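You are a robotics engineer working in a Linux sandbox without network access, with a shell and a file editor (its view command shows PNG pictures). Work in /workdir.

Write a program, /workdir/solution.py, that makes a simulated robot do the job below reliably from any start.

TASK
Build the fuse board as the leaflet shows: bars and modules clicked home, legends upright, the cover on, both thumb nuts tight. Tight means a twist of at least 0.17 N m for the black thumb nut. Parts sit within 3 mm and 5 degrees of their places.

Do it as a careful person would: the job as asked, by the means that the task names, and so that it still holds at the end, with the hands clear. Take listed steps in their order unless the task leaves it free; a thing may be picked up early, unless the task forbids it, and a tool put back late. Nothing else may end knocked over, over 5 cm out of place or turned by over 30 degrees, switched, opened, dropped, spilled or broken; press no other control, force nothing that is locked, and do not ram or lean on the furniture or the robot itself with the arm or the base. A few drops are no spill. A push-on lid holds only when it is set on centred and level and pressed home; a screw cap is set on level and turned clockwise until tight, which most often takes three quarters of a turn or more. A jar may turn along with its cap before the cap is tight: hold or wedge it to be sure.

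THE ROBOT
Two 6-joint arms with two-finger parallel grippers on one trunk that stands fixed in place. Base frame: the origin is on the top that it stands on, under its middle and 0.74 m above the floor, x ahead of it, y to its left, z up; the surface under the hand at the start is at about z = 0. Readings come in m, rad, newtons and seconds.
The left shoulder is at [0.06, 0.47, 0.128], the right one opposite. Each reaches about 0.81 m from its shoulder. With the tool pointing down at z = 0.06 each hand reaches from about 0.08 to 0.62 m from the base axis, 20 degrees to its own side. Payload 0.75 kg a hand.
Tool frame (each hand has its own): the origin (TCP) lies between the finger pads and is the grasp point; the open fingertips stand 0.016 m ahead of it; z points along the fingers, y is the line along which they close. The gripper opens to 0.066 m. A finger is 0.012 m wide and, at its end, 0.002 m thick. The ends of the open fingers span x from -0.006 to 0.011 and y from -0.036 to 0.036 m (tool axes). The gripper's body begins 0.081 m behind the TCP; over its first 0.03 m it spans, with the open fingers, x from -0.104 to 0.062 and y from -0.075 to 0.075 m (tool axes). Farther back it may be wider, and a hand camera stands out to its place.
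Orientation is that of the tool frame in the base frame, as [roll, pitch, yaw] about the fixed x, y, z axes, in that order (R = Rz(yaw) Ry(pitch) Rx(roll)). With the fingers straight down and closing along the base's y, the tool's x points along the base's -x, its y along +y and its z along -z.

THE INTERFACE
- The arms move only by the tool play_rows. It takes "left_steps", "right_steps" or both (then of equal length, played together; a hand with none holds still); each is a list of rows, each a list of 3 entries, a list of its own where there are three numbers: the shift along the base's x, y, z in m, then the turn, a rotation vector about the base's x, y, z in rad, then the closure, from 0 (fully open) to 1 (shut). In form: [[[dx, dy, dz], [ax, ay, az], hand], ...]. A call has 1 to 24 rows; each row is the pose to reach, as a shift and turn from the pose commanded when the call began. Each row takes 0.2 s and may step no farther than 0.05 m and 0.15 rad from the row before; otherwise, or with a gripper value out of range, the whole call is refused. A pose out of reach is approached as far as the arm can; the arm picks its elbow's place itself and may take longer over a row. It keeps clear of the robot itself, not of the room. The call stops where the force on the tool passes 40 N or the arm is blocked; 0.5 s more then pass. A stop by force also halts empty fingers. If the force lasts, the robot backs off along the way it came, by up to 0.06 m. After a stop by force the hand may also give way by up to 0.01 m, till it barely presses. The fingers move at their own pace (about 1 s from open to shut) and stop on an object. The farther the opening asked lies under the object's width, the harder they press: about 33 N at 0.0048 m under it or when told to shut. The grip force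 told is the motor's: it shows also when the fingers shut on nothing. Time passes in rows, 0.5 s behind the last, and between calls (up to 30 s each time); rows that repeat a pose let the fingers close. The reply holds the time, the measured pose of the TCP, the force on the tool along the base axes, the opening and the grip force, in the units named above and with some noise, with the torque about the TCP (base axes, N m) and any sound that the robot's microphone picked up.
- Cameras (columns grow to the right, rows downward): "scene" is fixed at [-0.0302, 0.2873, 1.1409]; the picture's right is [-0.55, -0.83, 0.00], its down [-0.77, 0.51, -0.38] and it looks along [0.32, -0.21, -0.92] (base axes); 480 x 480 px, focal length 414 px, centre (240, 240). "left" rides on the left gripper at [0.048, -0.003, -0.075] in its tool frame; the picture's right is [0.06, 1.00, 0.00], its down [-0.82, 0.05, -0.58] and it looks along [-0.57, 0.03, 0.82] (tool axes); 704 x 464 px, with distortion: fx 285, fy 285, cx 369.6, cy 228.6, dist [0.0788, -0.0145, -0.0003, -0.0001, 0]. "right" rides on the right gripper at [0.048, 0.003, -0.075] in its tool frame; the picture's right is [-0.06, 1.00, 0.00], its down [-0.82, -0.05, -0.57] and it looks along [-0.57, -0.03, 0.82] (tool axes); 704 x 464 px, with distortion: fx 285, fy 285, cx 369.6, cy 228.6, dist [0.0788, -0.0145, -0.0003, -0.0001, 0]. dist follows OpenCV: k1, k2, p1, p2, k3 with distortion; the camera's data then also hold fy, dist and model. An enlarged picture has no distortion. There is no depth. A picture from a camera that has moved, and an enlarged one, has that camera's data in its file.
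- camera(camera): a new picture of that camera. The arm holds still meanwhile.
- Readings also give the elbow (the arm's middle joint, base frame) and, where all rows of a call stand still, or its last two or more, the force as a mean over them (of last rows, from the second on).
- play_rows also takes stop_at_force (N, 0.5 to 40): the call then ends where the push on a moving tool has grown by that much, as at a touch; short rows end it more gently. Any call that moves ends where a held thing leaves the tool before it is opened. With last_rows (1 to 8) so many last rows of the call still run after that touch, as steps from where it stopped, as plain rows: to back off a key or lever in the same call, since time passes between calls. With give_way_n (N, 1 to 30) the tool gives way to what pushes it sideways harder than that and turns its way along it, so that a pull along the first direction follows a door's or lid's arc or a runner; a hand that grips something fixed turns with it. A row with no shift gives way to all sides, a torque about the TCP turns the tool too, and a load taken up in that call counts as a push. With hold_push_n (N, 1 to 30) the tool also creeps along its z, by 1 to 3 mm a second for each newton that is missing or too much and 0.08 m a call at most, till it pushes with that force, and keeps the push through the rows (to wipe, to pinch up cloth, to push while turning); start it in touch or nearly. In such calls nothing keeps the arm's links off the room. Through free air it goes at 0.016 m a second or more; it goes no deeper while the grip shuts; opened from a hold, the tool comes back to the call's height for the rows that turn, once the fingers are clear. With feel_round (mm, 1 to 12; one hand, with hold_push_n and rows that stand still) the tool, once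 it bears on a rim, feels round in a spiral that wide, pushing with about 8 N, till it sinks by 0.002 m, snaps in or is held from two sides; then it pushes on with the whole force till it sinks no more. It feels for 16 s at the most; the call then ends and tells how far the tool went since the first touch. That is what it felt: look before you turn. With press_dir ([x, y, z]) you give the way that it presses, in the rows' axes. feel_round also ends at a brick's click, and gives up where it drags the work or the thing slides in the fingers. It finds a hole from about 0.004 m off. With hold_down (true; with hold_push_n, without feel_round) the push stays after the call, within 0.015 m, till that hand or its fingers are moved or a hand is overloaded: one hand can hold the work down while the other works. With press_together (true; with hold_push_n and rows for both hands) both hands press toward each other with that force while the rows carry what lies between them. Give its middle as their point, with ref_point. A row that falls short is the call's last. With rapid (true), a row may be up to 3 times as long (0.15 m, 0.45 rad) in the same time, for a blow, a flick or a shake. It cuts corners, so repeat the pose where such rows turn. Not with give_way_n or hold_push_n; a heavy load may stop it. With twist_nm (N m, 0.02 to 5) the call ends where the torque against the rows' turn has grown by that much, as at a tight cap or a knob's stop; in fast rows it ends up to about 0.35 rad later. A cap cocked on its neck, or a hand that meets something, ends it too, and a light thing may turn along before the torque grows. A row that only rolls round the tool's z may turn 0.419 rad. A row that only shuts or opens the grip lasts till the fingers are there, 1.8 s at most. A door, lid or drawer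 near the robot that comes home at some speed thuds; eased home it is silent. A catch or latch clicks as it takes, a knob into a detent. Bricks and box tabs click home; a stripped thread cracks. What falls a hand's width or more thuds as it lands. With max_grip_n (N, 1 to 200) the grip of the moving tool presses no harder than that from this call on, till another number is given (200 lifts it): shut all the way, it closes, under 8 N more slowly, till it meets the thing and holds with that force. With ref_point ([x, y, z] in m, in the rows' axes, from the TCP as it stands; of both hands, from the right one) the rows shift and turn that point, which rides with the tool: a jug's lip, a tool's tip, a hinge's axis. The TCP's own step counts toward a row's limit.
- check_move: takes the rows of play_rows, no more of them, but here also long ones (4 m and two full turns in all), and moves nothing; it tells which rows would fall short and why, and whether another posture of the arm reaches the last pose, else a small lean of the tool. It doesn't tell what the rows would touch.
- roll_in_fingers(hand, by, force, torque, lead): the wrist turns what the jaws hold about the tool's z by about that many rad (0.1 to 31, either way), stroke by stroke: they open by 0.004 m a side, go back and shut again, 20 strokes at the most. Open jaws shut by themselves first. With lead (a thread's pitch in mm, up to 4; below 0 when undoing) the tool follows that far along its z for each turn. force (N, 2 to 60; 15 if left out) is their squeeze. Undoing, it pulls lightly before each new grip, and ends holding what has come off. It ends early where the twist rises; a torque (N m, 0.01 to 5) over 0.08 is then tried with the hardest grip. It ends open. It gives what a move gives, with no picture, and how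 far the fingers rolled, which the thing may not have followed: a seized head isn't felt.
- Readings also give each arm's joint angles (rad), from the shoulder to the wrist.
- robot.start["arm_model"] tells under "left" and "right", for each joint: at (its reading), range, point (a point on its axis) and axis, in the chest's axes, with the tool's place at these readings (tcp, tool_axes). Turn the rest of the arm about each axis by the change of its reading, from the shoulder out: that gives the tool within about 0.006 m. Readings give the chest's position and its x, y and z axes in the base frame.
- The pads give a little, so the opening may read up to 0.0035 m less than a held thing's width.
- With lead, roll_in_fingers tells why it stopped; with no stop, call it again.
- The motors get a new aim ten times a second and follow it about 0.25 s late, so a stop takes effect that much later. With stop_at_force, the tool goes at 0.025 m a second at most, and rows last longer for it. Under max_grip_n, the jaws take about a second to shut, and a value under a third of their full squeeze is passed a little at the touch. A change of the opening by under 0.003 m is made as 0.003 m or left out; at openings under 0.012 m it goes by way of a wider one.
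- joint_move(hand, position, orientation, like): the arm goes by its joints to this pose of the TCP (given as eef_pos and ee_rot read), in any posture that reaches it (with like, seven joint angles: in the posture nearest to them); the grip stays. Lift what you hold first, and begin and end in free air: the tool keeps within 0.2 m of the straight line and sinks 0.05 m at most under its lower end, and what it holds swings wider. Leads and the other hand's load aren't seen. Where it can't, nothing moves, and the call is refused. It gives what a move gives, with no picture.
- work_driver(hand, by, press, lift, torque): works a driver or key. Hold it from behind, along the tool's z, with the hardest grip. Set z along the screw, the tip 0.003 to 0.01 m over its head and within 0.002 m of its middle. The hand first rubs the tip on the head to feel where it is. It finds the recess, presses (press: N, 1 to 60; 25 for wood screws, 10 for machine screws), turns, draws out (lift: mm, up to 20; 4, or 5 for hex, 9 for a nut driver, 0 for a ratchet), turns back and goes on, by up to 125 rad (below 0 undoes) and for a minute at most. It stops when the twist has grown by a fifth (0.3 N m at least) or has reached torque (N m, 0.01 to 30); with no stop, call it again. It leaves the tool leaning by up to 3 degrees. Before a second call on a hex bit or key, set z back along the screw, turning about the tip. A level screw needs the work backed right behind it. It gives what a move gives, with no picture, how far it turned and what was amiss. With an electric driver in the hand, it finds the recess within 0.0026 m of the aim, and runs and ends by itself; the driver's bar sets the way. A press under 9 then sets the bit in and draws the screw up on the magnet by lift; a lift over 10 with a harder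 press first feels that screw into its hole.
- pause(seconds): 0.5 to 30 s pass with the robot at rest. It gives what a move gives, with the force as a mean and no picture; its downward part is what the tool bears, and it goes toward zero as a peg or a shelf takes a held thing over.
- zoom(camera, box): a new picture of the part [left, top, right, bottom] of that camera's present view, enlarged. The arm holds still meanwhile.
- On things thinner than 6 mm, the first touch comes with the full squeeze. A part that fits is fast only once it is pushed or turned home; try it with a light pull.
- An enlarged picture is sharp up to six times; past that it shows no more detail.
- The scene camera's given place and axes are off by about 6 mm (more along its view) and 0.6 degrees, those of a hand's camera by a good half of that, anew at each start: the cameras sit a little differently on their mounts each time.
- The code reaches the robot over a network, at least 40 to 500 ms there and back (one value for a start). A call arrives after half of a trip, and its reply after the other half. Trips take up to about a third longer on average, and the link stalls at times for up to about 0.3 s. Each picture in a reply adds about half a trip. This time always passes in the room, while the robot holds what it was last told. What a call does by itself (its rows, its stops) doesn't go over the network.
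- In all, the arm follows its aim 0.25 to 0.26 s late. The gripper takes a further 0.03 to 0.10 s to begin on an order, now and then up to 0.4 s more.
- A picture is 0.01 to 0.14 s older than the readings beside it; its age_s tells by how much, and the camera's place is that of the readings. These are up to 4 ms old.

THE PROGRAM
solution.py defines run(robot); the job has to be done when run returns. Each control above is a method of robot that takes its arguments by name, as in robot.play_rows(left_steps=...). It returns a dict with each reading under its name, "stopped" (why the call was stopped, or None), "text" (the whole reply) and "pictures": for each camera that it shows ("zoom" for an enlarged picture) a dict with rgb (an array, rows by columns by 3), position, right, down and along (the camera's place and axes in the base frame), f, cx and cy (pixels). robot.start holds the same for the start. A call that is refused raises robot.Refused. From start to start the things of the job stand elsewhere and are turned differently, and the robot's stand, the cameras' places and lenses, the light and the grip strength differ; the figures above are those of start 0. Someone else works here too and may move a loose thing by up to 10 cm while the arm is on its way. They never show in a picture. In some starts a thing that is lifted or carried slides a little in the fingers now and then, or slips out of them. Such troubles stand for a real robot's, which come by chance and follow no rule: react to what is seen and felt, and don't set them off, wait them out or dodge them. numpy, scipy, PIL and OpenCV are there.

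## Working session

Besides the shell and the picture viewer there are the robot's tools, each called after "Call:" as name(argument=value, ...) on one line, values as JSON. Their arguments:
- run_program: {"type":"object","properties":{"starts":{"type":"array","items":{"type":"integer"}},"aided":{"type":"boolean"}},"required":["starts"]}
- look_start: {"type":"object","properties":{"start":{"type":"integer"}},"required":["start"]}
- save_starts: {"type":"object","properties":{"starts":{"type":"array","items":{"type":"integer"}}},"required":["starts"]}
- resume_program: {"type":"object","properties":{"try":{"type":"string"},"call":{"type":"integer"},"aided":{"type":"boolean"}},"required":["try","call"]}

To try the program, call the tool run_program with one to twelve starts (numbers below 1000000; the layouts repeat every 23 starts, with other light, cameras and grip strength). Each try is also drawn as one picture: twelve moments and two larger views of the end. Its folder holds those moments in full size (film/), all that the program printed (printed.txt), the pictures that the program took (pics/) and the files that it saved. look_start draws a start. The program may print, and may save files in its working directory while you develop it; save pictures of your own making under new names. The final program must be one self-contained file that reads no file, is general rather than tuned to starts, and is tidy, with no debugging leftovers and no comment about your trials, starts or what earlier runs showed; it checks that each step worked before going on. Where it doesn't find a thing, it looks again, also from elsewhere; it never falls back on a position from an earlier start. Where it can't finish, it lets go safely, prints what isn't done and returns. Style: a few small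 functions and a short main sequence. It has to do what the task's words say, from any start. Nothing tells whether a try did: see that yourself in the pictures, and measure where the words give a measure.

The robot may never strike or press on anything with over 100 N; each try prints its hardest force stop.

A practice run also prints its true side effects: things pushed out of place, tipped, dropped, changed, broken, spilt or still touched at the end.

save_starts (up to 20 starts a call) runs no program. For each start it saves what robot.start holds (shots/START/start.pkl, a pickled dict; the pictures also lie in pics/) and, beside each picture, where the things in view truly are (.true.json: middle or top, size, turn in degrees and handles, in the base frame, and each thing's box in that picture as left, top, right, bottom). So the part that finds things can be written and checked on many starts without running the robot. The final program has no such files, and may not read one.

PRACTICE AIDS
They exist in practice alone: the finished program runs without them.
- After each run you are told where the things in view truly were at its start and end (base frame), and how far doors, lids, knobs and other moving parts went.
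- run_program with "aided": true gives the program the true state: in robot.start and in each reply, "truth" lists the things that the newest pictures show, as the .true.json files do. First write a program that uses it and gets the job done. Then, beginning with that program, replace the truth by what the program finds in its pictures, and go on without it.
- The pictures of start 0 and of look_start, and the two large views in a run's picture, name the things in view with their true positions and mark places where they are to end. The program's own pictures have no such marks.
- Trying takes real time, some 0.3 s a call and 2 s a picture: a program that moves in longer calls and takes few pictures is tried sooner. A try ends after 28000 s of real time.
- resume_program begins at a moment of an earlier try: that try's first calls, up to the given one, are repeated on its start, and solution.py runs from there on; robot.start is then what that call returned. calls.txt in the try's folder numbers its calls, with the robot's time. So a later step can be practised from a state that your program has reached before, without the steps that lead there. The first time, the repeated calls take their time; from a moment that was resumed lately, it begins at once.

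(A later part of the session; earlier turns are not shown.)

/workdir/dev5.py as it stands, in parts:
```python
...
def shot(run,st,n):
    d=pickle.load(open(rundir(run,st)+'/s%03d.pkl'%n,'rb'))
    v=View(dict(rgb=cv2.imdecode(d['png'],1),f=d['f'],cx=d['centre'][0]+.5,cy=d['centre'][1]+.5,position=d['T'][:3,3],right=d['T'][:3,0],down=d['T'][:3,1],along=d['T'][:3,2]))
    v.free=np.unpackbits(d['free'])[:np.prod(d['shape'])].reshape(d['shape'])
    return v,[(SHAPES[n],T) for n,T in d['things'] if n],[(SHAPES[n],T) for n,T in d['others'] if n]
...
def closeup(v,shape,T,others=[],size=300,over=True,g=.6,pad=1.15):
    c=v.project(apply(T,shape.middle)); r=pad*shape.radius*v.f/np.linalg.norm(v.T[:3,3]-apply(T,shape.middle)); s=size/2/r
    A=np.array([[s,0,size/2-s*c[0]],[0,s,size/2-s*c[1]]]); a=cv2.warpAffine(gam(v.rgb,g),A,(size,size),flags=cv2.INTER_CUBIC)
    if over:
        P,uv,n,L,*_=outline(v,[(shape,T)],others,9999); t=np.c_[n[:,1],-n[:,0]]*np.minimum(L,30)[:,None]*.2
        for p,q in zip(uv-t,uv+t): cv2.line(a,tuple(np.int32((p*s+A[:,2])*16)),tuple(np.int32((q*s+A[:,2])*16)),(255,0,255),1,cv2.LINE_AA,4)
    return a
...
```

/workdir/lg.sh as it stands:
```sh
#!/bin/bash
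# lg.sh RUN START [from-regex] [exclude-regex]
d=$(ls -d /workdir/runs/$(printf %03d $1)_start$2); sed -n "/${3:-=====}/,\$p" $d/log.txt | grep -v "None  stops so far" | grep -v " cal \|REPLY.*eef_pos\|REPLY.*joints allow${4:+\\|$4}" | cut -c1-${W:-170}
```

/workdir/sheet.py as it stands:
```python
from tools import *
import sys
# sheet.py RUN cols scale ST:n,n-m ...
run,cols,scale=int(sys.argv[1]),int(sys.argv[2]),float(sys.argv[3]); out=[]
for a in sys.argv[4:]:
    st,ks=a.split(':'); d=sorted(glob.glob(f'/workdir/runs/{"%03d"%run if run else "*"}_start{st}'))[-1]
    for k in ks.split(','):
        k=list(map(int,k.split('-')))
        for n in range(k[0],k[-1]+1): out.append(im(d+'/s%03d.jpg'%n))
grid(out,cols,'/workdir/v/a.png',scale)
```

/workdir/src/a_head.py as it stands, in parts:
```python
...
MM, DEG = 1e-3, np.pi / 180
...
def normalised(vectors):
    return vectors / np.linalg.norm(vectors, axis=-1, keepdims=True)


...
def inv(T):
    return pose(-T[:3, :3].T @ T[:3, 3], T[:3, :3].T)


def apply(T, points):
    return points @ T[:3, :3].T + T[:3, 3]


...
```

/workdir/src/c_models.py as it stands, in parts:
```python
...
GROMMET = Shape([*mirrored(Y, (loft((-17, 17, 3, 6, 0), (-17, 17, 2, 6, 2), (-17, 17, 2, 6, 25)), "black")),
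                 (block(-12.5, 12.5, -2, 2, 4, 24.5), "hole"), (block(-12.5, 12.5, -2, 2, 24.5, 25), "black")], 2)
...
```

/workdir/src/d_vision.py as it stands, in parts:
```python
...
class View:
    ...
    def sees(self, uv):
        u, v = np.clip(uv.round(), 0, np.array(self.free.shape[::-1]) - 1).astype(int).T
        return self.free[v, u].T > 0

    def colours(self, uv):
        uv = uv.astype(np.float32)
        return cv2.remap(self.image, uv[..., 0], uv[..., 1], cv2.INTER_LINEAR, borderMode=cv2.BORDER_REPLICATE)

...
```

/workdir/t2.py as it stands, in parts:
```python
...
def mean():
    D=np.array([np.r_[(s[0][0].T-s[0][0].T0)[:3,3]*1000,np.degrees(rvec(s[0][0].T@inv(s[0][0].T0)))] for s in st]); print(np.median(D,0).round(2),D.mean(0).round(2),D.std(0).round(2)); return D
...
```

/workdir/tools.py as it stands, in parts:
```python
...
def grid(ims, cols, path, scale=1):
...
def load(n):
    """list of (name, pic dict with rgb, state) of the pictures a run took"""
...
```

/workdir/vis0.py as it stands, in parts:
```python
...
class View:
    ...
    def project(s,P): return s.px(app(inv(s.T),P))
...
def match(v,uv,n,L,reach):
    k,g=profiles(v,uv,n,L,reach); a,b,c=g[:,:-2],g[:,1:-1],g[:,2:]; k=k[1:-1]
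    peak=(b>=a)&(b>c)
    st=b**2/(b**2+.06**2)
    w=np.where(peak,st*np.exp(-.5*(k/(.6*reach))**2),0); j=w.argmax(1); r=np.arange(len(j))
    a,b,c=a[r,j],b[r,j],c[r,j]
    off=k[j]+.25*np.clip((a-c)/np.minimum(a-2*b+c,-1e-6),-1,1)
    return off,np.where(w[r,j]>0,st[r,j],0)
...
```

```bash
cd /workdir; W=150 ./lg.sh 19 3 "===== 0" "above\|width\|at grasp" | sed -n '1,/===== 4/p' | head -150
```

```text
   88 c29 ===== 0 grommet 177
   88 c29 pick grommet left 0.00 [0.00 4.5 12.5] [0.00 -1.0 0.00] 0.05
  121 c30 #19 part grommet 0.49 0.87 [0.56 -0.63 -0.27 -0.36 -0.11 -0.36]
  125 c32 #20 part grommet 0.50 0.76 [0.69 0.48 0.72 -0.05 -0.15 -0.07]
  129 c35 set down [152.0 328.5 6.0] 0.00
  135 c37 #21 load grommet 0.49 [0.31 -0.48 -0.29 -0.11 0.02 -0.29]
  138 c39 down [-0.28 -0.33 -0.04 0.04 -0.14 0.06]
  142 c42 pick grommet left 0.00 [0.00 0.00 15.0] [0.00 0.00 -1.0] 0.02
  146 c43 #22 part grommet 0.51 0.91 [0.89 -0.63 1.0 -0.23 -0.06 -0.39]
  149 c45 #23 part grommet 0.51 0.81 [-0.56 0.17 0.45 -0.19 0.03 -0.04]
  157 c49 #24 load grommet 0.53 [-0.42 0.10 -0.99 0.15 -0.31 0.37]
  159 c50 #25 load grommet 0.59 [-0.51 0.25 0.44 -0.49 -0.72 -0.11]
  162 c52 peck [0.78 0.24 -9.8] [-0.25 -0.77 -9.8 -0.23 -0.06 0.02] [0.70 -0.60 2.5]
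  166 c54 force [-0.90 1.9 12.3]
  167 c55 pushed 10 [-0.09 -0.47 -0.14 -0.00 -0.12 -0.13]
  171 c58 #26 part grommet 0.41 0.94 [-0.21 0.44 1.3 -0.30 -0.29 0.04]
  171 c58 left [-0.28 0.51 1.3]
  171 c58 ===== 1 grommet 302
  171 c58 pick grommet left 40.0 [0.00 4.5 12.5] [0.00 -0.77 -0.64] 0.05
  175 c59 #27 part grommet 0.67 0.87 [-1.4 0.36 -0.78 -0.05 0.10 -0.03]
  179 c61 #28 part grommet 0.63 0.87 [0.56 0.09 0.08 0.10 -0.57 -0.18]
  184 c64 set down [152.0 316.0 0.00] 50.0
  191 c66 #29 load grommet 0.65 [-0.74 0.66 -0.16 0.10 -0.31 0.02]
  194 c68 down [-0.54 0.77 -0.41 0.26 -0.45 -0.14]
  198 c71 pick grommet left 0.00 [0.00 0.00 15.0] [0.00 0.00 -1.0] 0.03
  204 c73 #30 part grommet 0.44 0.71 [0.41 -0.24 3.7 -1.3 -2.0 0.00]
  208 c75 #31 part grommet 0.46 0.59 [0.64 -0.32 0.31 -1.8 -3.1 0.05]
  208 c75 #32 part grommet 0.46 0.59 [0.64 -0.32 0.31 -1.8 -3.1 0.05]
  216 c79 #33 load grommet 0.45 [-0.25 0.18 1.8 0.03 -0.07 -0.18]
  218 c80 #34 load grommet 0.49 [-0.14 0.13 0.89 -0.19 0.55 0.00]
  222 c82 peck [0.56 1.6 -1.9] [1.4 -0.52 -1.9 -0.51 -0.53 0.71] [-1.2 0.90 17.8]
  229 c85 rubbed [0.12 2.6 -1.9] [1.0 -0.10 18.4]
  230 c86 #35 load grommet 0.45 [-0.08 -0.07 0.87 0.35 0.23 0.06]
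  230 c86 #36 load grommet 0.48 [-0.14 -0.01 0.94 0.20 0.15 0.04]
  233 c88 peck [1.3 0.29 -13.6] [0.25 -1.3 -13.6 0.10 0.11 0.03] [1.7 -1.1 2.5]
  237 c90 force [3.8 -4.8 17.2]
  238 c91 pushed 10 [-0.16 -1.7 1.1 -0.27 -0.35 0.02]
  241 c94 #37 part grommet 0.39 0.87 [-0.15 0.20 4.5 -1.2 0.00 0.10]
  241 c94 #38 part grommet 0.40 0.87 [-0.15 0.21 4.6 -1.2 0.01 0.10]
  241 c94 left [-0.15 0.45 4.5]
  241 c94 SETBACK the grommet is not home
  243 c96 pick grommet left 0.00 [0.00 0.00 15.0] [0.00 0.00 -1.0] 0.03
  245 c97 #39 part grommet 0.38 0.91 [-0.02 -0.24 -0.18 -0.77 0.06 -0.05]
  245 c97 #40 part grommet 0.37 0.91 [-0.02 -0.25 -0.42 -0.29 0.07 -0.07]
  248 c99 #41 part grommet 0.43 0.83 [0.01 -0.20 0.03 -0.67 0.06 -0.01]
  254 c103 #42 load grommet 0.49 [-0.99 0.35 1.8 -0.18 0.38 0.54]
  256 c104 #43 load grommet 0.49 [-0.05 0.00 0.18 0.02 -0.02 -0.05]
  260 c106 peck [0.21 0.34 -3.5] [0.21 -0.17 -3.5 -0.66 -0.18 0.42] [-0.10 0.60 16.8]
  267 c109 rubbed [1.1 1.1 -4.1] [-4.5 5.7 14.9]
  268 c110 #44 load grommet 0.49 [-0.02 -0.07 0.06 0.23 -0.03 -0.35]
  271 c112 peck [0.55 0.40 -2.7] [0.27 -0.52 -2.7 -0.37 -0.40 0.39] [-1.2 0.70 17.7]
  278 c115 rubbed [1.7 0.48 -11.5] [-6.8 7.5 2.2]
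  282 c117 force [3.2 -2.7 14.7]
  282 c118 pushed 10 [0.40 -0.63 0.97 -0.19 -0.26 -0.00]
  286 c121 #45 part grommet 0.41 0.89 [-0.12 0.32 4.3 -0.35 -0.13 -0.74]
  286 c121 left [-0.15 0.40 4.3]
  286 c121 SETBACK the grommet is not home
  289 c123 pick grommet left 0.00 [0.00 0.00 15.0] [0.00 0.00 -1.0] 0.03
  290 c124 #46 part grommet 0.39 0.90 [-0.02 -0.08 0.06 -0.54 0.03 -0.06]
  290 c124 #47 part grommet 0.38 0.90 [0.02 -0.11 -0.35 -0.15 -0.05 -0.03]
  294 c126 #48 part grommet 0.44 0.84 [0.03 -0.14 0.07 -0.98 -0.07 -0.00]
  301 c131 #49 load grommet 0.45 [0.09 0.24 5.2 0.01 1.1 -0.60]
  303 c132 #50 load grommet 0.45 [-0.04 0.03 0.37 -0.04 0.25 0.13]
  303 c132 #51 load grommet 0.44 [-0.07 0.02 0.40 -0.03 0.08 0.14]
  306 c134 peck [0.25 0.24 -3.0] [-0.15 -0.21 -3.0 -0.27 -0.05 0.33] [-1.6 2.0 17.1]
  313 c137 rubbed [0.89 0.56 -10.3] [-0.60 1.0 3.4]
  317 c139 force [3.3 -4.8 15.2]
  318 c140 pushed 10 [0.77 -0.64 0.54 -0.16 -0.28 -0.13]
  321 c143 #52 part grommet 0.39 0.88 [0.01 -0.04 3.1 -1.4 0.32 -1.2]
  321 c143 #53 part grommet 0.39 0.88 [0.01 -0.04 3.1 -1.3 0.33 -1.2]
  321 c143 left [0.08 0.26 3.1]
  321 c143 SETBACK the grommet is not home
  324 c145 pick grommet left 0.00 [0.00 0.00 15.0] [0.00 0.00 -1.0] 0.03
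  325 c146 #54 part grommet 0.40 0.92 [-0.16 -0.02 0.66 0.08 0.46 -0.03]
  325 c146 #55 part grommet 0.40 0.92 [-0.16 -0.02 0.65 0.09 0.48 -0.05]
  329 c148 #56 part grommet 0.44 0.86 [0.03 -0.02 0.48 -0.61 0.06 0.09]
  335 c152 #57 load grommet 0.45 [-1.7 0.31 3.5 -0.06 0.36 -0.21]
  337 c153 #58 load grommet 0.46 [-0.07 0.02 0.30 0.00 0.13 0.09]
  340 c155 peck [0.42 0.47 -12.4] [0.39 -0.40 -12.4 -0.09 0.05 0.25] [-0.10 -1.2 2.7]
  344 c157 force [-0.10 -0.10 14.2]
  345 c158 pushed 10 [-0.26 -0.18 0.65 0.16 -0.33 -0.37]
  348 c161 #59 part grommet 0.42 0.87 [-0.01 0.49 4.3 -0.18 -0.19 -0.30]
  348 c161 left [-0.05 0.53 4.3]
  348 c161 SETBACK the grommet is not home
  351 c163 pick grommet left 0.00 [0.00 0.00 15.0] [0.00 0.00 -1.0] 0.03
  352 c164 #60 part grommet 0.39 0.92 [0.04 -0.03 0.14 -0.28 -0.30 0.03]
  352 c164 #61 part grommet 0.39 0.92 [0.04 -0.02 0.24 -0.38 -0.30 0.03]
  356 c166 #62 part grommet 0.44 0.88 [0.05 -0.16 -0.21 -1.0 -0.10 -0.03]
  362 c170 #63 load grommet 0.50 [-1.4 0.30 2.2 -0.04 0.48 -0.15]
  364 c171 #64 load grommet 0.46 [-0.04 0.01 0.19 -0.02 0.08 0.07]
  367 c173 peck [0.50 1.00 -10.7] [0.91 -0.50 -10.7 -0.32 -0.05 0.24] [1.9 -0.70 2.6]
  372 c175 force [-0.60 1.9 15.7]
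  372 c176 pushed 10 [0.13 -0.28 1.1 -0.05 -0.55 -0.05]
  376 c179 #65 part grommet 0.41 0.87 [-0.17 0.44 4.2 -0.44 -0.14 -0.04]
  376 c179 left [-0.20 0.53 4.2]
  376 c179 SETBACK the grommet is not home
  378 c181 pick grommet left 0.00 [0.00 0.00 15.0] [0.00 0.00 -1.0] 0.03
  380 c182 #66 part grommet 0.38 0.93 [0.05 -0.16 -0.94 0.79 -0.15 -0.01]
  380 c182 #67 part grommet 0.39 0.92 [-0.00 -0.04 0.34 -0.40 -0.02 0.00]
  383 c184 #68 part grommet 0.44 0.87 [0.00 0.22 0.98 -0.36 -0.09 -0.02]
  389 c188 #69 load grommet 0.53 [-1.8 0.30 2.3 0.06 0.11 -0.34]
  391 c189 #70 load grommet 0.51 [-0.03 0.00 0.25 0.00 0.11 0.09]
  394 c191 peck [1.1 0.18 -2.3] [-0.13 -1.1 -2.3 -0.58 -0.13 -0.25] [-1.2 1.0 17.0]
  402 c194 rubbed [1.2 0.80 -3.8] [-1.2 1.9 13.4]
  402 c195 #71 load grommet 0.51 [0.02 0.03 -0.26 -0.06 -0.17 0.03]
  406 c197 peck [0.05 0.46 -3.8] [-0.35 0.02 -3.8 -0.35 -0.31 0.38] [-1.7 2.6 16.8]
  412 c200 rubbed [0.45 0.90 -10.4] [2.1 -2.0 2.2]
  417 c202 force [3.4 -4.2 12.9]
  418 c203 pushed 10 [0.84 -0.54 -0.78 0.01 -0.38 0.07]
  421 c206 #72 part grommet 0.40 0.88 [-0.14 0.28 4.4 -1.6 -0.28 0.07]
  421 c206 left [-0.20 0.64 4.4]
  421 c206 SETBACK the grommet is not home
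  423 c208 pick grommet left 0.00 [0.00 0.00 15.0] [0.00 0.00 -1.0] 0.03
  425 c209 #73 part grommet 0.38 0.91 [0.07 -0.28 -0.28 -0.19 -0.31 -0.06]
  425 c209 #74 part grommet 0.38 0.89 [0.04 0.12 3.0 -2.8 -0.34 -0.05]
  428 c211 #75 part grommet 0.44 0.86 [0.07 -0.05 0.10 -0.31 -0.28 0.02]
  434 c215 #76 load grommet 0.49 [-0.48 0.33 3.0 -0.04 0.65 -0.11]
  436 c216 #77 load grommet 0.49 [-0.08 -0.02 0.41 0.07 0.11 0.10]
  440 c218 peck [0.03 1.2 -3.1] [1.1 -0.03 -3.1 -0.27 -0.23 0.24] [-0.70 1.6 17.1]
  446 c221 rubbed [0.92 0.52 -13.2] [3.7 -3.2 3.5]
  450 c223 force [0.30 0.50 12.8]
  451 c224 pushed 10 [0.33 -0.72 -0.08 -0.44 -0.38 0.03]
  454 c227 #78 part grommet 0.40 0.89 [-0.12 0.28 4.1 0.11 -0.06 -0.66]
  454 c227 #79 part grommet 0.39 0.89 [-0.12 0.30 4.2 0.17 -0.07 -0.67]
  454 c227 left [-0.13 0.26 4.1]
  454 c227 SETBACK the grommet is not home
  454 c227 FAILED the grommet is not home
  461 c230 ===== 2 grommet 927
  461 c230 pick grommet left 20.0 [0.00 0.00 15.0] [0.34 0.00 -0.94] 0.03
  464 c231 #80 part grommet 0.44 0.82 [0.00 0.30 2.9 0.18 0.70 -0.27]
  468 c233 #81 part grommet 0.42 0.69 [-0.38 -0.27 -0.87 0.43 0.36 -0.06]
  476 c237 #82 load grommet 0.52 [0.08 0.20 1.9 0.01 -1.1 0.55]
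  478 c238 #83 load grommet 0.58 [-0.33 0.13 0.47 -0.12 -1.1 -0.37]
  481 c240 peck [1.2 1.0 -11.0] [0.98 -1.2 -11.0 -0.34 -0.21 -0.01] [1.7 -2.6 2.6]
  485 c242 force [2.9 -1.9 12.8]
  486 c243 pushed 10 [0.64 -1.2 -0.43 -0.49 -0.24 -0.01]
  489 c246 #84 part grommet 0.43 0.45 [-0.30 0.41 0.90 -0.24 -0.12 -0.05]
  489 c246 #85 part grommet 0.43 0.45 [-0.30 0.41 0.89 -0.24 -0.12 -0.05]
  489 c246 left [-0.33 0.46 0.90]
  489 c246 ===== 3 grommet 985
  489 c246 pick grommet left 30.0 [0.00 0.00 15.0] [-0.50 0.00 -0.87] 0.02
  494 c247 #86 part grommet 0.39 0.93 [-0.00 -1.1 -1.1 -0.04 0.11 -0.53]
  494 c247 #87 part grommet 0.39 0.86 [-0.01 -3.8 2.3 -5.0 0.32 -0.45]
  497 c249 #88 part grommet 0.45 0.92 [-0.99 0.15 0.31 -0.28 1.9 0.02]
  510 c254 #89 load grommet 0.58 [-1.5 -0.12 1.9 0.76 -1.1 0.09]
  512 c255 #90 load grommet 0.52 [-0.04 0.29 0.07 -0.61 -0.02 -0.30]
  515 c257 peck [1.9 1.4 -3.9] [1.3 -1.9 -3.9 -0.94 0.07 0.19] [-1.3 5.0 14.0]
  522 c260 rubbed [0.47 2.0 -11.7] [1.4 -0.20 1.1]
  526 c262 force [1.3 -1.0 13.1]
  526 c263 pushed 10 [0.85 -0.63 -0.07 -0.49 0.38 0.42]
```

```bash
cd /workdir; export OMP_NUM_THREADS=1; python sheet.py 19 3 0.85 3:26,27,28,30,31,33,34,37,41
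```

```text
(no output)
```

View /workdir/v/a.png

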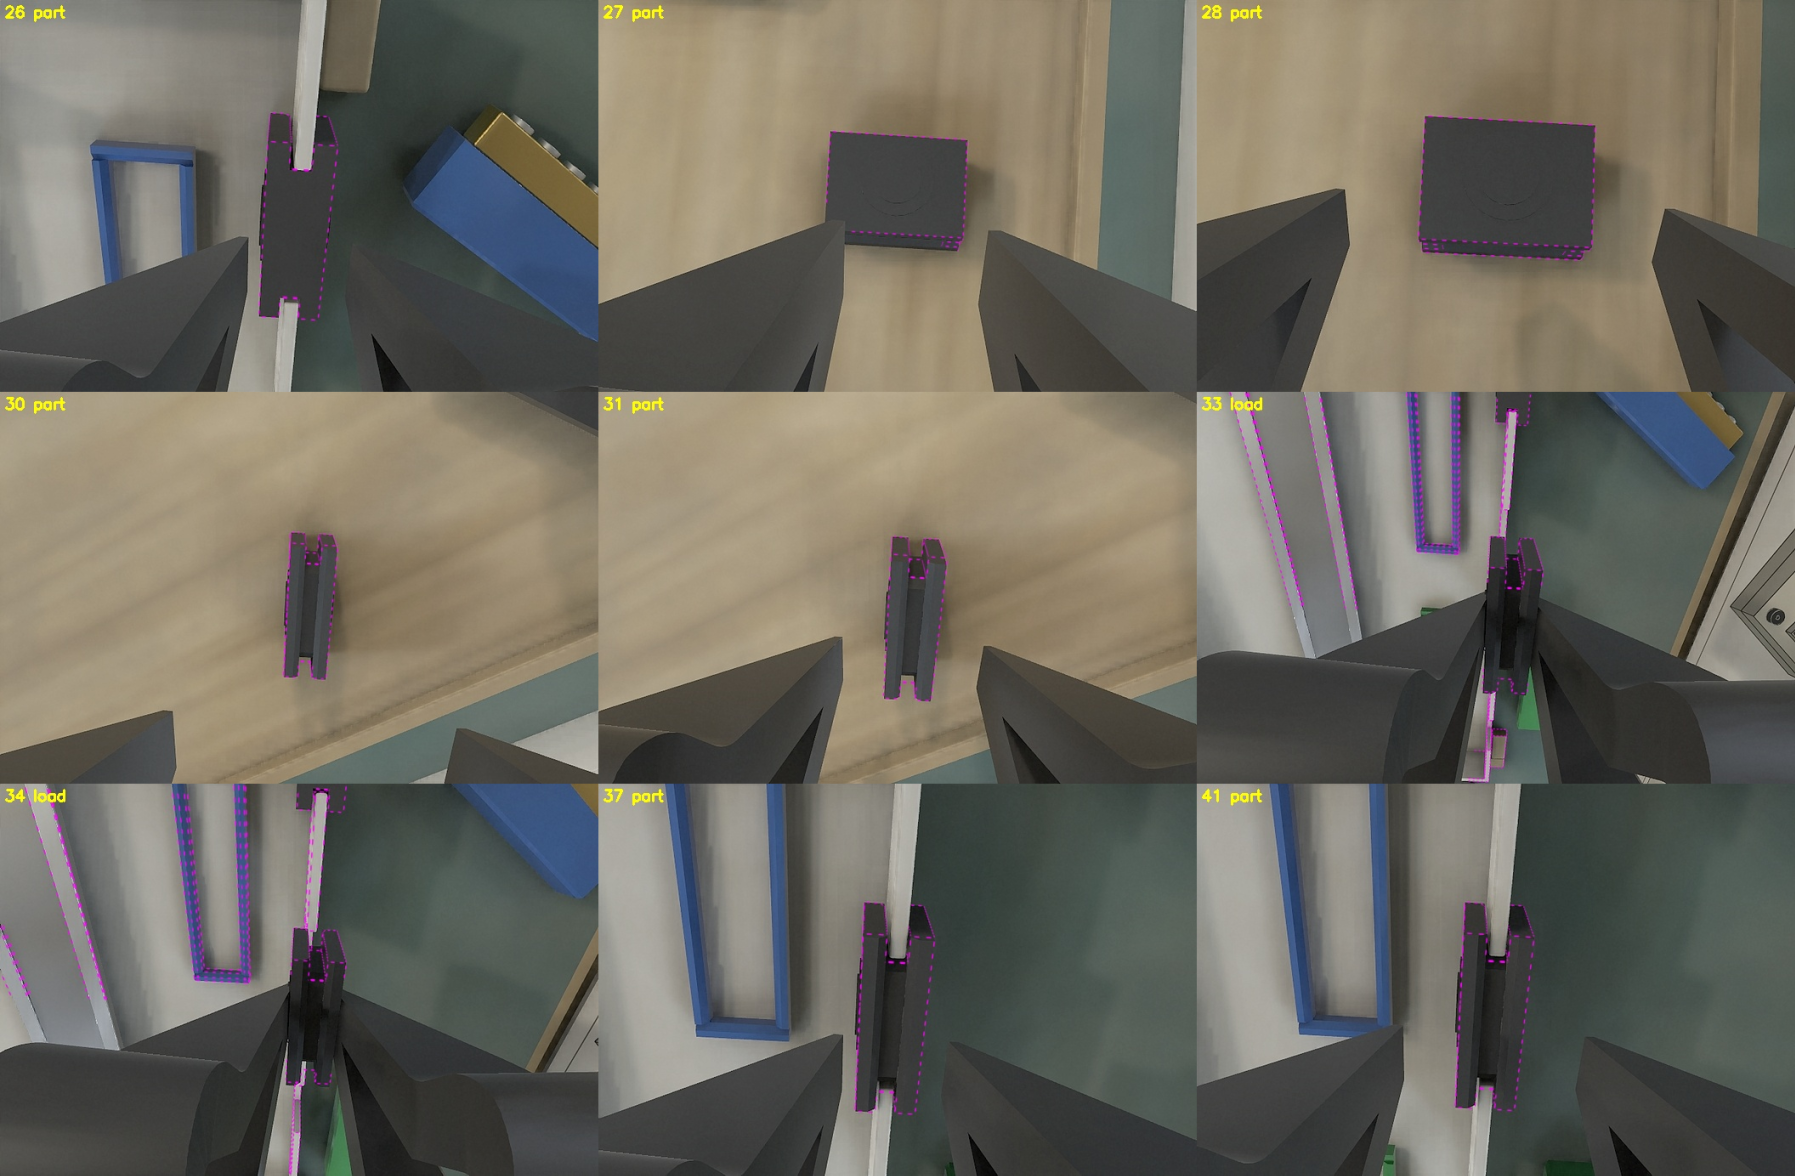

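```bash
cd /workdir; export OMP_NUM_THREADS=1; cat dev5.py | head -70; cat tools.py; cat t46.py
```

```text
from tools import *
import time,sys,os
for f in sorted(glob.glob('/workdir/src/[a-y]_*.py')): exec(compile(open(f).read(),f,'exec'))
np.set_printoptions(linewidth=200,suppress=True,precision=2)
U=np.repeat([MM,DEG],3); KN={k.name:k for k in KINDS}
SHAPES = dict(box=BOX, mat=MAT, table=TABLE, leaflet=LEAFLET, **{k.name: k.shape for k in KINDS})
def LOG(*a): pass
FOUND=SHOW=CALL=LOG
class Fake:
    class Refused(Exception): pass
    def __init__(s): s.start=start(0)
def rundir(run,st): return sorted(glob.glob(f'/workdir/runs/{"%03d"%run if run else "*"}_start{st}'))[-1]
def bench_of(parts,box=None):
    b=Bench(Fake()); b.box=pose([.305,.045,.009],rot(-Z*np.pi/2)) if box is None else box
    b.parts=[Part(KN[n],levelled(KN[n].shape,T)) for n,T in parts]
    for a in b.arms: a.q=a.solve(pose([.28, .92 * a.shoulder[1, 3], .3], rot(Y * np.pi)))
    return b
def shot(run,st,n):
    d=pickle.load(open(rundir(run,st)+'/s%03d.pkl'%n,'rb'))
    v=View(dict(rgb=cv2.imdecode(d['png'],1),f=d['f'],cx=d['centre'][0]+.5,cy=d['centre'][1]+.5,position=d['T'][:3,3],right=d['T'][:3,0],down=d['T'][:3,1],along=d['T'][:3,2]))
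    v.free=np.unpackbits(d['free'])[:np.prod(d['shape'])].reshape(d['shape'])
    return v,[(SHAPES[n],T) for n,T in d['things'] if n],[(SHAPES[n],T) for n,T in d['others'] if n]
def draw(v,things,others=[],scale=1,g=.7,crop=None,col=(255,0,255),a=None):
    if a is None: a=cv2.resize(gam(v.rgb,g),None,fx=scale,fy=scale,interpolation=cv2.INTER_CUBIC)
    if things:
        P,uv,n,L,c,*_=outline(v,things,others,9999); t=np.c_[n[:,1],-n[:,0]]*np.minimum(L,30)[:,None]*.25
        for p,q in zip(uv-t,uv+t): cv2.line(a,tuple(np.int32(((p+.5)*scale-.5)*16)),tuple(np.int32(((q+.5)*scale-.5)*16)),col,1,cv2.LINE_AA,4)
    if crop is not None: a=a[max(0,int(crop[1]*scale)):int(crop[3]*scale),max(0,int(crop[0]*scale)):int(crop[2]*scale)]
    return np.ascontiguousarray(a)
def closeup(v,shape,T,others=[],size=300,over=True,g=.6,pad=1.15):
    c=v.project(apply(T,shape.middle)); r=pad*shape.radius*v.f/np.linalg.norm(v.T[:3,3]-apply(T,shape.middle)); s=size/2/r
    A=np.array([[s,0,size/2-s*c[0]],[0,s,size/2-s*c[1]]]); a=cv2.warpAffine(gam(v.rgb,g),A,(size,size),flags=cv2.INTER_CUBIC)
    if over:
        P,uv,n,L,*_=outline(v,[(shape,T)],others,9999); t=np.c_[n[:,1],-n[:,0]]*np.minimum(L,30)[:,None]*.2
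        for p,q in zip(uv-t,uv+t): cv2.line(a,tuple(np.int32((p*s+A[:,2])*16)),tuple(np.int32((q*s+A[:,2])*16)),(255,0,255),1,cv2.LINE_AA,4)
    return a
def plot(x,y,w=260,h=200,yr=None,title=''):
    a=np.full((h,w,3),255,np.uint8); x=np.array(x,float); y=np.array(y,float).reshape(len(x),-1)
    y0,y1=yr or (y.min()-1e-6,y.max()+1e-6); fx=lambda x:(x-x.min())/(np.ptp(x)+1e-9)*(w-10)+5; fy=lambda y:h-5-(y-y0)/(y1-y0)*(h-10)
    for g in np.arange(np.ceil(y0/5)*5,y1,5): cv2.line(a,(0,int(fy(g))),(w,int(fy(g))),(120,120,120) if g==0 else (220,220,220),1)
    for k,c in zip(range(y.shape[1]),[(0,0,200),(200,0,0),(0,150,0),(200,120,0)]):
        P=np.c_[fx(x),fy(y[:,k])]; cv2.polylines(a,[np.int32(P*16)],False,c,1,cv2.LINE_AA,4)
    cv2.putText(a,title,(3,12),0,.4,(0,0,0),1); cv2.rectangle(a,(0,0),(w-1,h-1),(0,0,0)); return a
def layout(st):
    fs=sorted(glob.glob(f'/workdir/runs/*_start{st}/state.pkl'))
    if fs and int(fs[-1].split('/')[-2][:3])>=12:
        d=pickle.load(open(fs[-1],'rb')); b=bench_of(d['parts'],d['box'])
        for a,(e,m,q) in zip(b.arms,d['arms']): a.error,a.mount=e,m
        return b
    return bench_of(pickle.load(open(f'/workdir/v/found{st}.pkl','rb')))
def topview(things,s=500,xr=(.08,.6),yr=(-.48,.6)):
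    xy=np.mgrid[xr[1]:xr[0]:-1/s,yr[1]:yr[0]:-1/s].transpose(1,2,0); eye=np.array([.35,0,60])
    rays=np.c_[xy.reshape(-1,2),np.zeros(xy[...,0].size)]-eye; rays/=np.linalg.norm(rays,axis=1,keepdims=True)
    far,paint,_=cast(eye,rays,things); rgb=np.exp(TINTS@np.linalg.inv(TO_TINT))[paint]*215
    h=(eye[2]+far*rays[:,2]).clip(0,1).reshape(xy.shape[:2]); e=np.hypot(*np.gradient(h))>.0008
    a=rgb.reshape(*xy.shape[:2],3).clip(0,255); a[e]*=.6
    return a.astype(np.uint8)
def full_layout(st):
    b=layout(st); b.parts=[p for p in b.parts if not (p.kind.name=='grey blank' and p.T[1,3]>0)]
    B=b.box
    for n,T in (('green earth bar',pose([.48,-.021,.009],rot(-Z*np.pi/2))),('blue neutral bar',pose([.48,.105,.009],rot(-Z*np.pi/2)))):
        if not any(p.kind.name==n for p in b.parts): b.parts.append(Part(KN[n],T))
    for p in b.parts:
        p.T=shifted(p.T,-Z*clearance([(p.kind.shape,p.T)],b.floors()))
    return b
import pickle, json, numpy as np, cv2
from PIL import Image
def start(n): return pickle.load(open(f'/workdir/shots/{n}/start.pkl','rb'))
def grid(ims, cols, path, scale=1):
    h=max(i.shape[0] for i in ims); w=max(i.shape[1] for i in ims)
    rows=(len(ims)+cols-1)//cols
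    G=np.zeros((rows*h,cols*w,3),np.uint8)
    for k,i in enumerate(ims):
        if i.ndim==2: i=np.dstack([i]*3)
        G[k//cols*h:k//cols*h+i.shape[0],k%cols*w:k%cols*w+i.shape[1]]=i
    if scale!=1: G=cv2.resize(G,None,fx=scale,fy=scale,interpolation=cv2.INTER_AREA if scale<1 else cv2.INTER_CUBIC)
    Image.fromarray(G).save(path)
import glob
def im(p): return np.array(Image.open(p).convert('RGB'))
def rd(n): return sorted(glob.glob(f'/workdir/runs/{n:03d}_*'))[0]
def pics(n): return sorted(glob.glob(rd(n)+'/pics/*.png'))
from scipy.spatial.transform import Rotation as Rot
def load(n):
    """list of (name, pic dict with rgb, state) of the pictures a run took"""
    L=pickle.load(open(rd(n)+'/log.pkl','rb'))
    P=[p for p in pics(n) if not p.split('/')[-1].startswith('000')]
    out=[];i=0
    for l in L:
        for c,d in l['pics'].items():
            p=P[i]; i+=1; assert c in p,(c,p)
            d=dict(d); d['rgb']=im(p); d['id']=int(p.split('/')[-1][:3]); d['cam']=l['args'].get('camera'); d['kind']=c; d['state']=l['state']; d['n']=l['n']; out.append(d)
    return out
def gam(a,g=.6): return np.clip(255*(a/255.)**g,0,255).astype(np.uint8)
def lab(a,t):
    a=np.ascontiguousarray(a); cv2.putText(a,str(t),(5,25),0,.8,(255,255,0),2); return a
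from dev5 import *
out=[]
for st,n in ((7,52),(7,55),(7,57),(7,58),(7,69),(7,72),(0,52),(0,53)):
    v,th,ot=shot(18,st,n)
    others=th[1:]+ot
    T,share=fit_part([v],*th[0],others,spread(2,3))
    print(st,n,share,gap(th[0][1],T)/U)
    out.append(np.vstack([closeup(v,th[0][0],T,size=390,over=False,g=.7,pad=1),closeup(v,th[0][0],T,others,size=390,g=.7,pad=1)]))
grid(out,4,'/workdir/v/a.png',1)
```

```bash
cd /workdir; export OMP_NUM_THREADS=1; cat > t51.py <<'E'
from dev5 import *
import re
rows=[]
for d in sorted(glob.glob('/workdir/runs/01[5789]_start*')):
    run,st=int(d.split('/')[-1][:3]),int(d.split('start')[-1]); last=None
    for l in open(d+'/log.txt'):
        m=re.match(r'\s*\d+ c(\d+) #(\d+) part grommet (\S+) (\S+)',l)
        if not m or m[1]==last or float(m[3])<.3: continue
        last=m[1]
        v,th,ot=shot(run,st,int(m[2])); T=th[0][1]
        eye=apply(inv(T),v.T[:3,3]); e=normalised(eye-GROMMET.middle); top=e[2]>0
        if abs(e[2])<.25: continue
        g=np.stack(np.meshgrid(np.arange(-9,9.1,1),np.arange(-8,8.1,.25),[25*top],indexing='ij'),-1)[:,:,0]*MM
        uv=v.project(apply(T,g.reshape(-1,3))).reshape(*g.shape[:2],2)
        c=v.colours(uv).mean(-1); ok=v.sees(uv.reshape(-1,2)).reshape(g.shape[:2])
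        rows.append(dict(run=run,st=st,n=int(m[2]),top=top,cos=abs(e[2]),c=c,ok=ok,up=T[2,2],pic=closeup(v,GROMMET,T,size=130,over=False,g=.6,pad=1.),px=v.f*MM/np.linalg.norm(eye)))
pickle.dump(rows,open('v/grom.pkl','wb')); print(len(rows))
E
python t51.py
cat > t52.py <<'E'
from dev5 import *
rows=pickle.load(open('v/grom.pkl','rb'))
for r in rows:
    p=np.log(np.median(r['c'],0))[16:-16]   # |y|<=4
    r['f']=np.ptp(p); r['seen']=r['ok'][:,16:-16].mean()
rows.sort(key=lambda r:r['f'])
print(np.array([r['f'] for r in rows]))
out=[]
for r in rows[int(sys.argv[1]):int(sys.argv[2])]:
    a=np.vstack([r['pic'],np.zeros((26,130,3),np.uint8)]); cv2.putText(a,'%d:%d:%d %s'%(r['run'],r['st'],r['n'],'T' if r['top'] else 'B'),(1,140),0,.38,(255,255,0),1); cv2.putText(a,'%.2f c%.2f s%.1f'%(r['f'],r['cos'],r['seen']),(1,153),0,.38,(255,255,0),1); out.append(a)
grid(out,14,'v/a.png')
E
python t52.py -112 1000
```

```text
211
[0.01 0.01 0.01 0.01 0.01 0.01 0.01 0.01 0.01 0.01 0.01 0.01 0.01 0.02 0.02 0.02 0.02 0.02 0.02 0.02 0.02 0.02 0.02 0.02 0.02 0.02 0.02 0.02 0.02 0.02 0.02 0.02 0.02 0.02 0.02 0.02 0.02 0.02 0.02
 0.02 0.02 0.02 0.02 0.02 0.02 0.02 0.02 0.02 0.02 0.02 0.02 0.02 0.02 0.02 0.02 0.02 0.02 0.02 0.02 0.02 0.03 0.03 0.03 0.03 0.03 0.03 0.03 0.03 0.03 0.03 0.03 0.03 0.03 0.03 0.03 0.03 0.03 0.03
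 0.03 0.03 0.03 0.03 0.03 0.03 0.03 0.03 0.03 0.03 0.03 0.03 0.03 0.03 0.03 0.03 0.03 0.03 0.03 0.03 0.03 0.03 0.03 0.03 0.03 0.03 0.03 0.03 0.03 0.03 0.03 0.03 0.03 0.04 0.04 0.04 0.04 0.04 0.04
 0.04 0.04 0.04 0.04 0.04 0.04 0.04 0.04 0.04 0.04 0.04 0.04 0.04 0.04 0.04 0.04 0.04 0.04 0.04 0.05 0.05 0.05 0.05 0.05 0.05 0.05 0.05 0.05 0.05 0.05 0.05 0.05 0.06 0.06 0.06 0.06 0.06 0.06 0.06
 0.06 0.06 0.06 0.07 0.07 0.07 0.07 0.08 0.08 0.09 0.1  0.12 0.12 0.12 0.17 0.3  0.36 0.36 0.41 0.41 0.42 0.43 0.44 0.45 0.46 0.51 0.59 0.6  0.6  0.6  0.6  0.61 0.61 0.61 0.61 0.61 0.61 0.62 0.62
 0.62 0.62 0.62 0.62 0.63 0.63 0.64 0.64 0.64 0.65 0.66 0.67 0.68 0.68 0.73 0.92]
```

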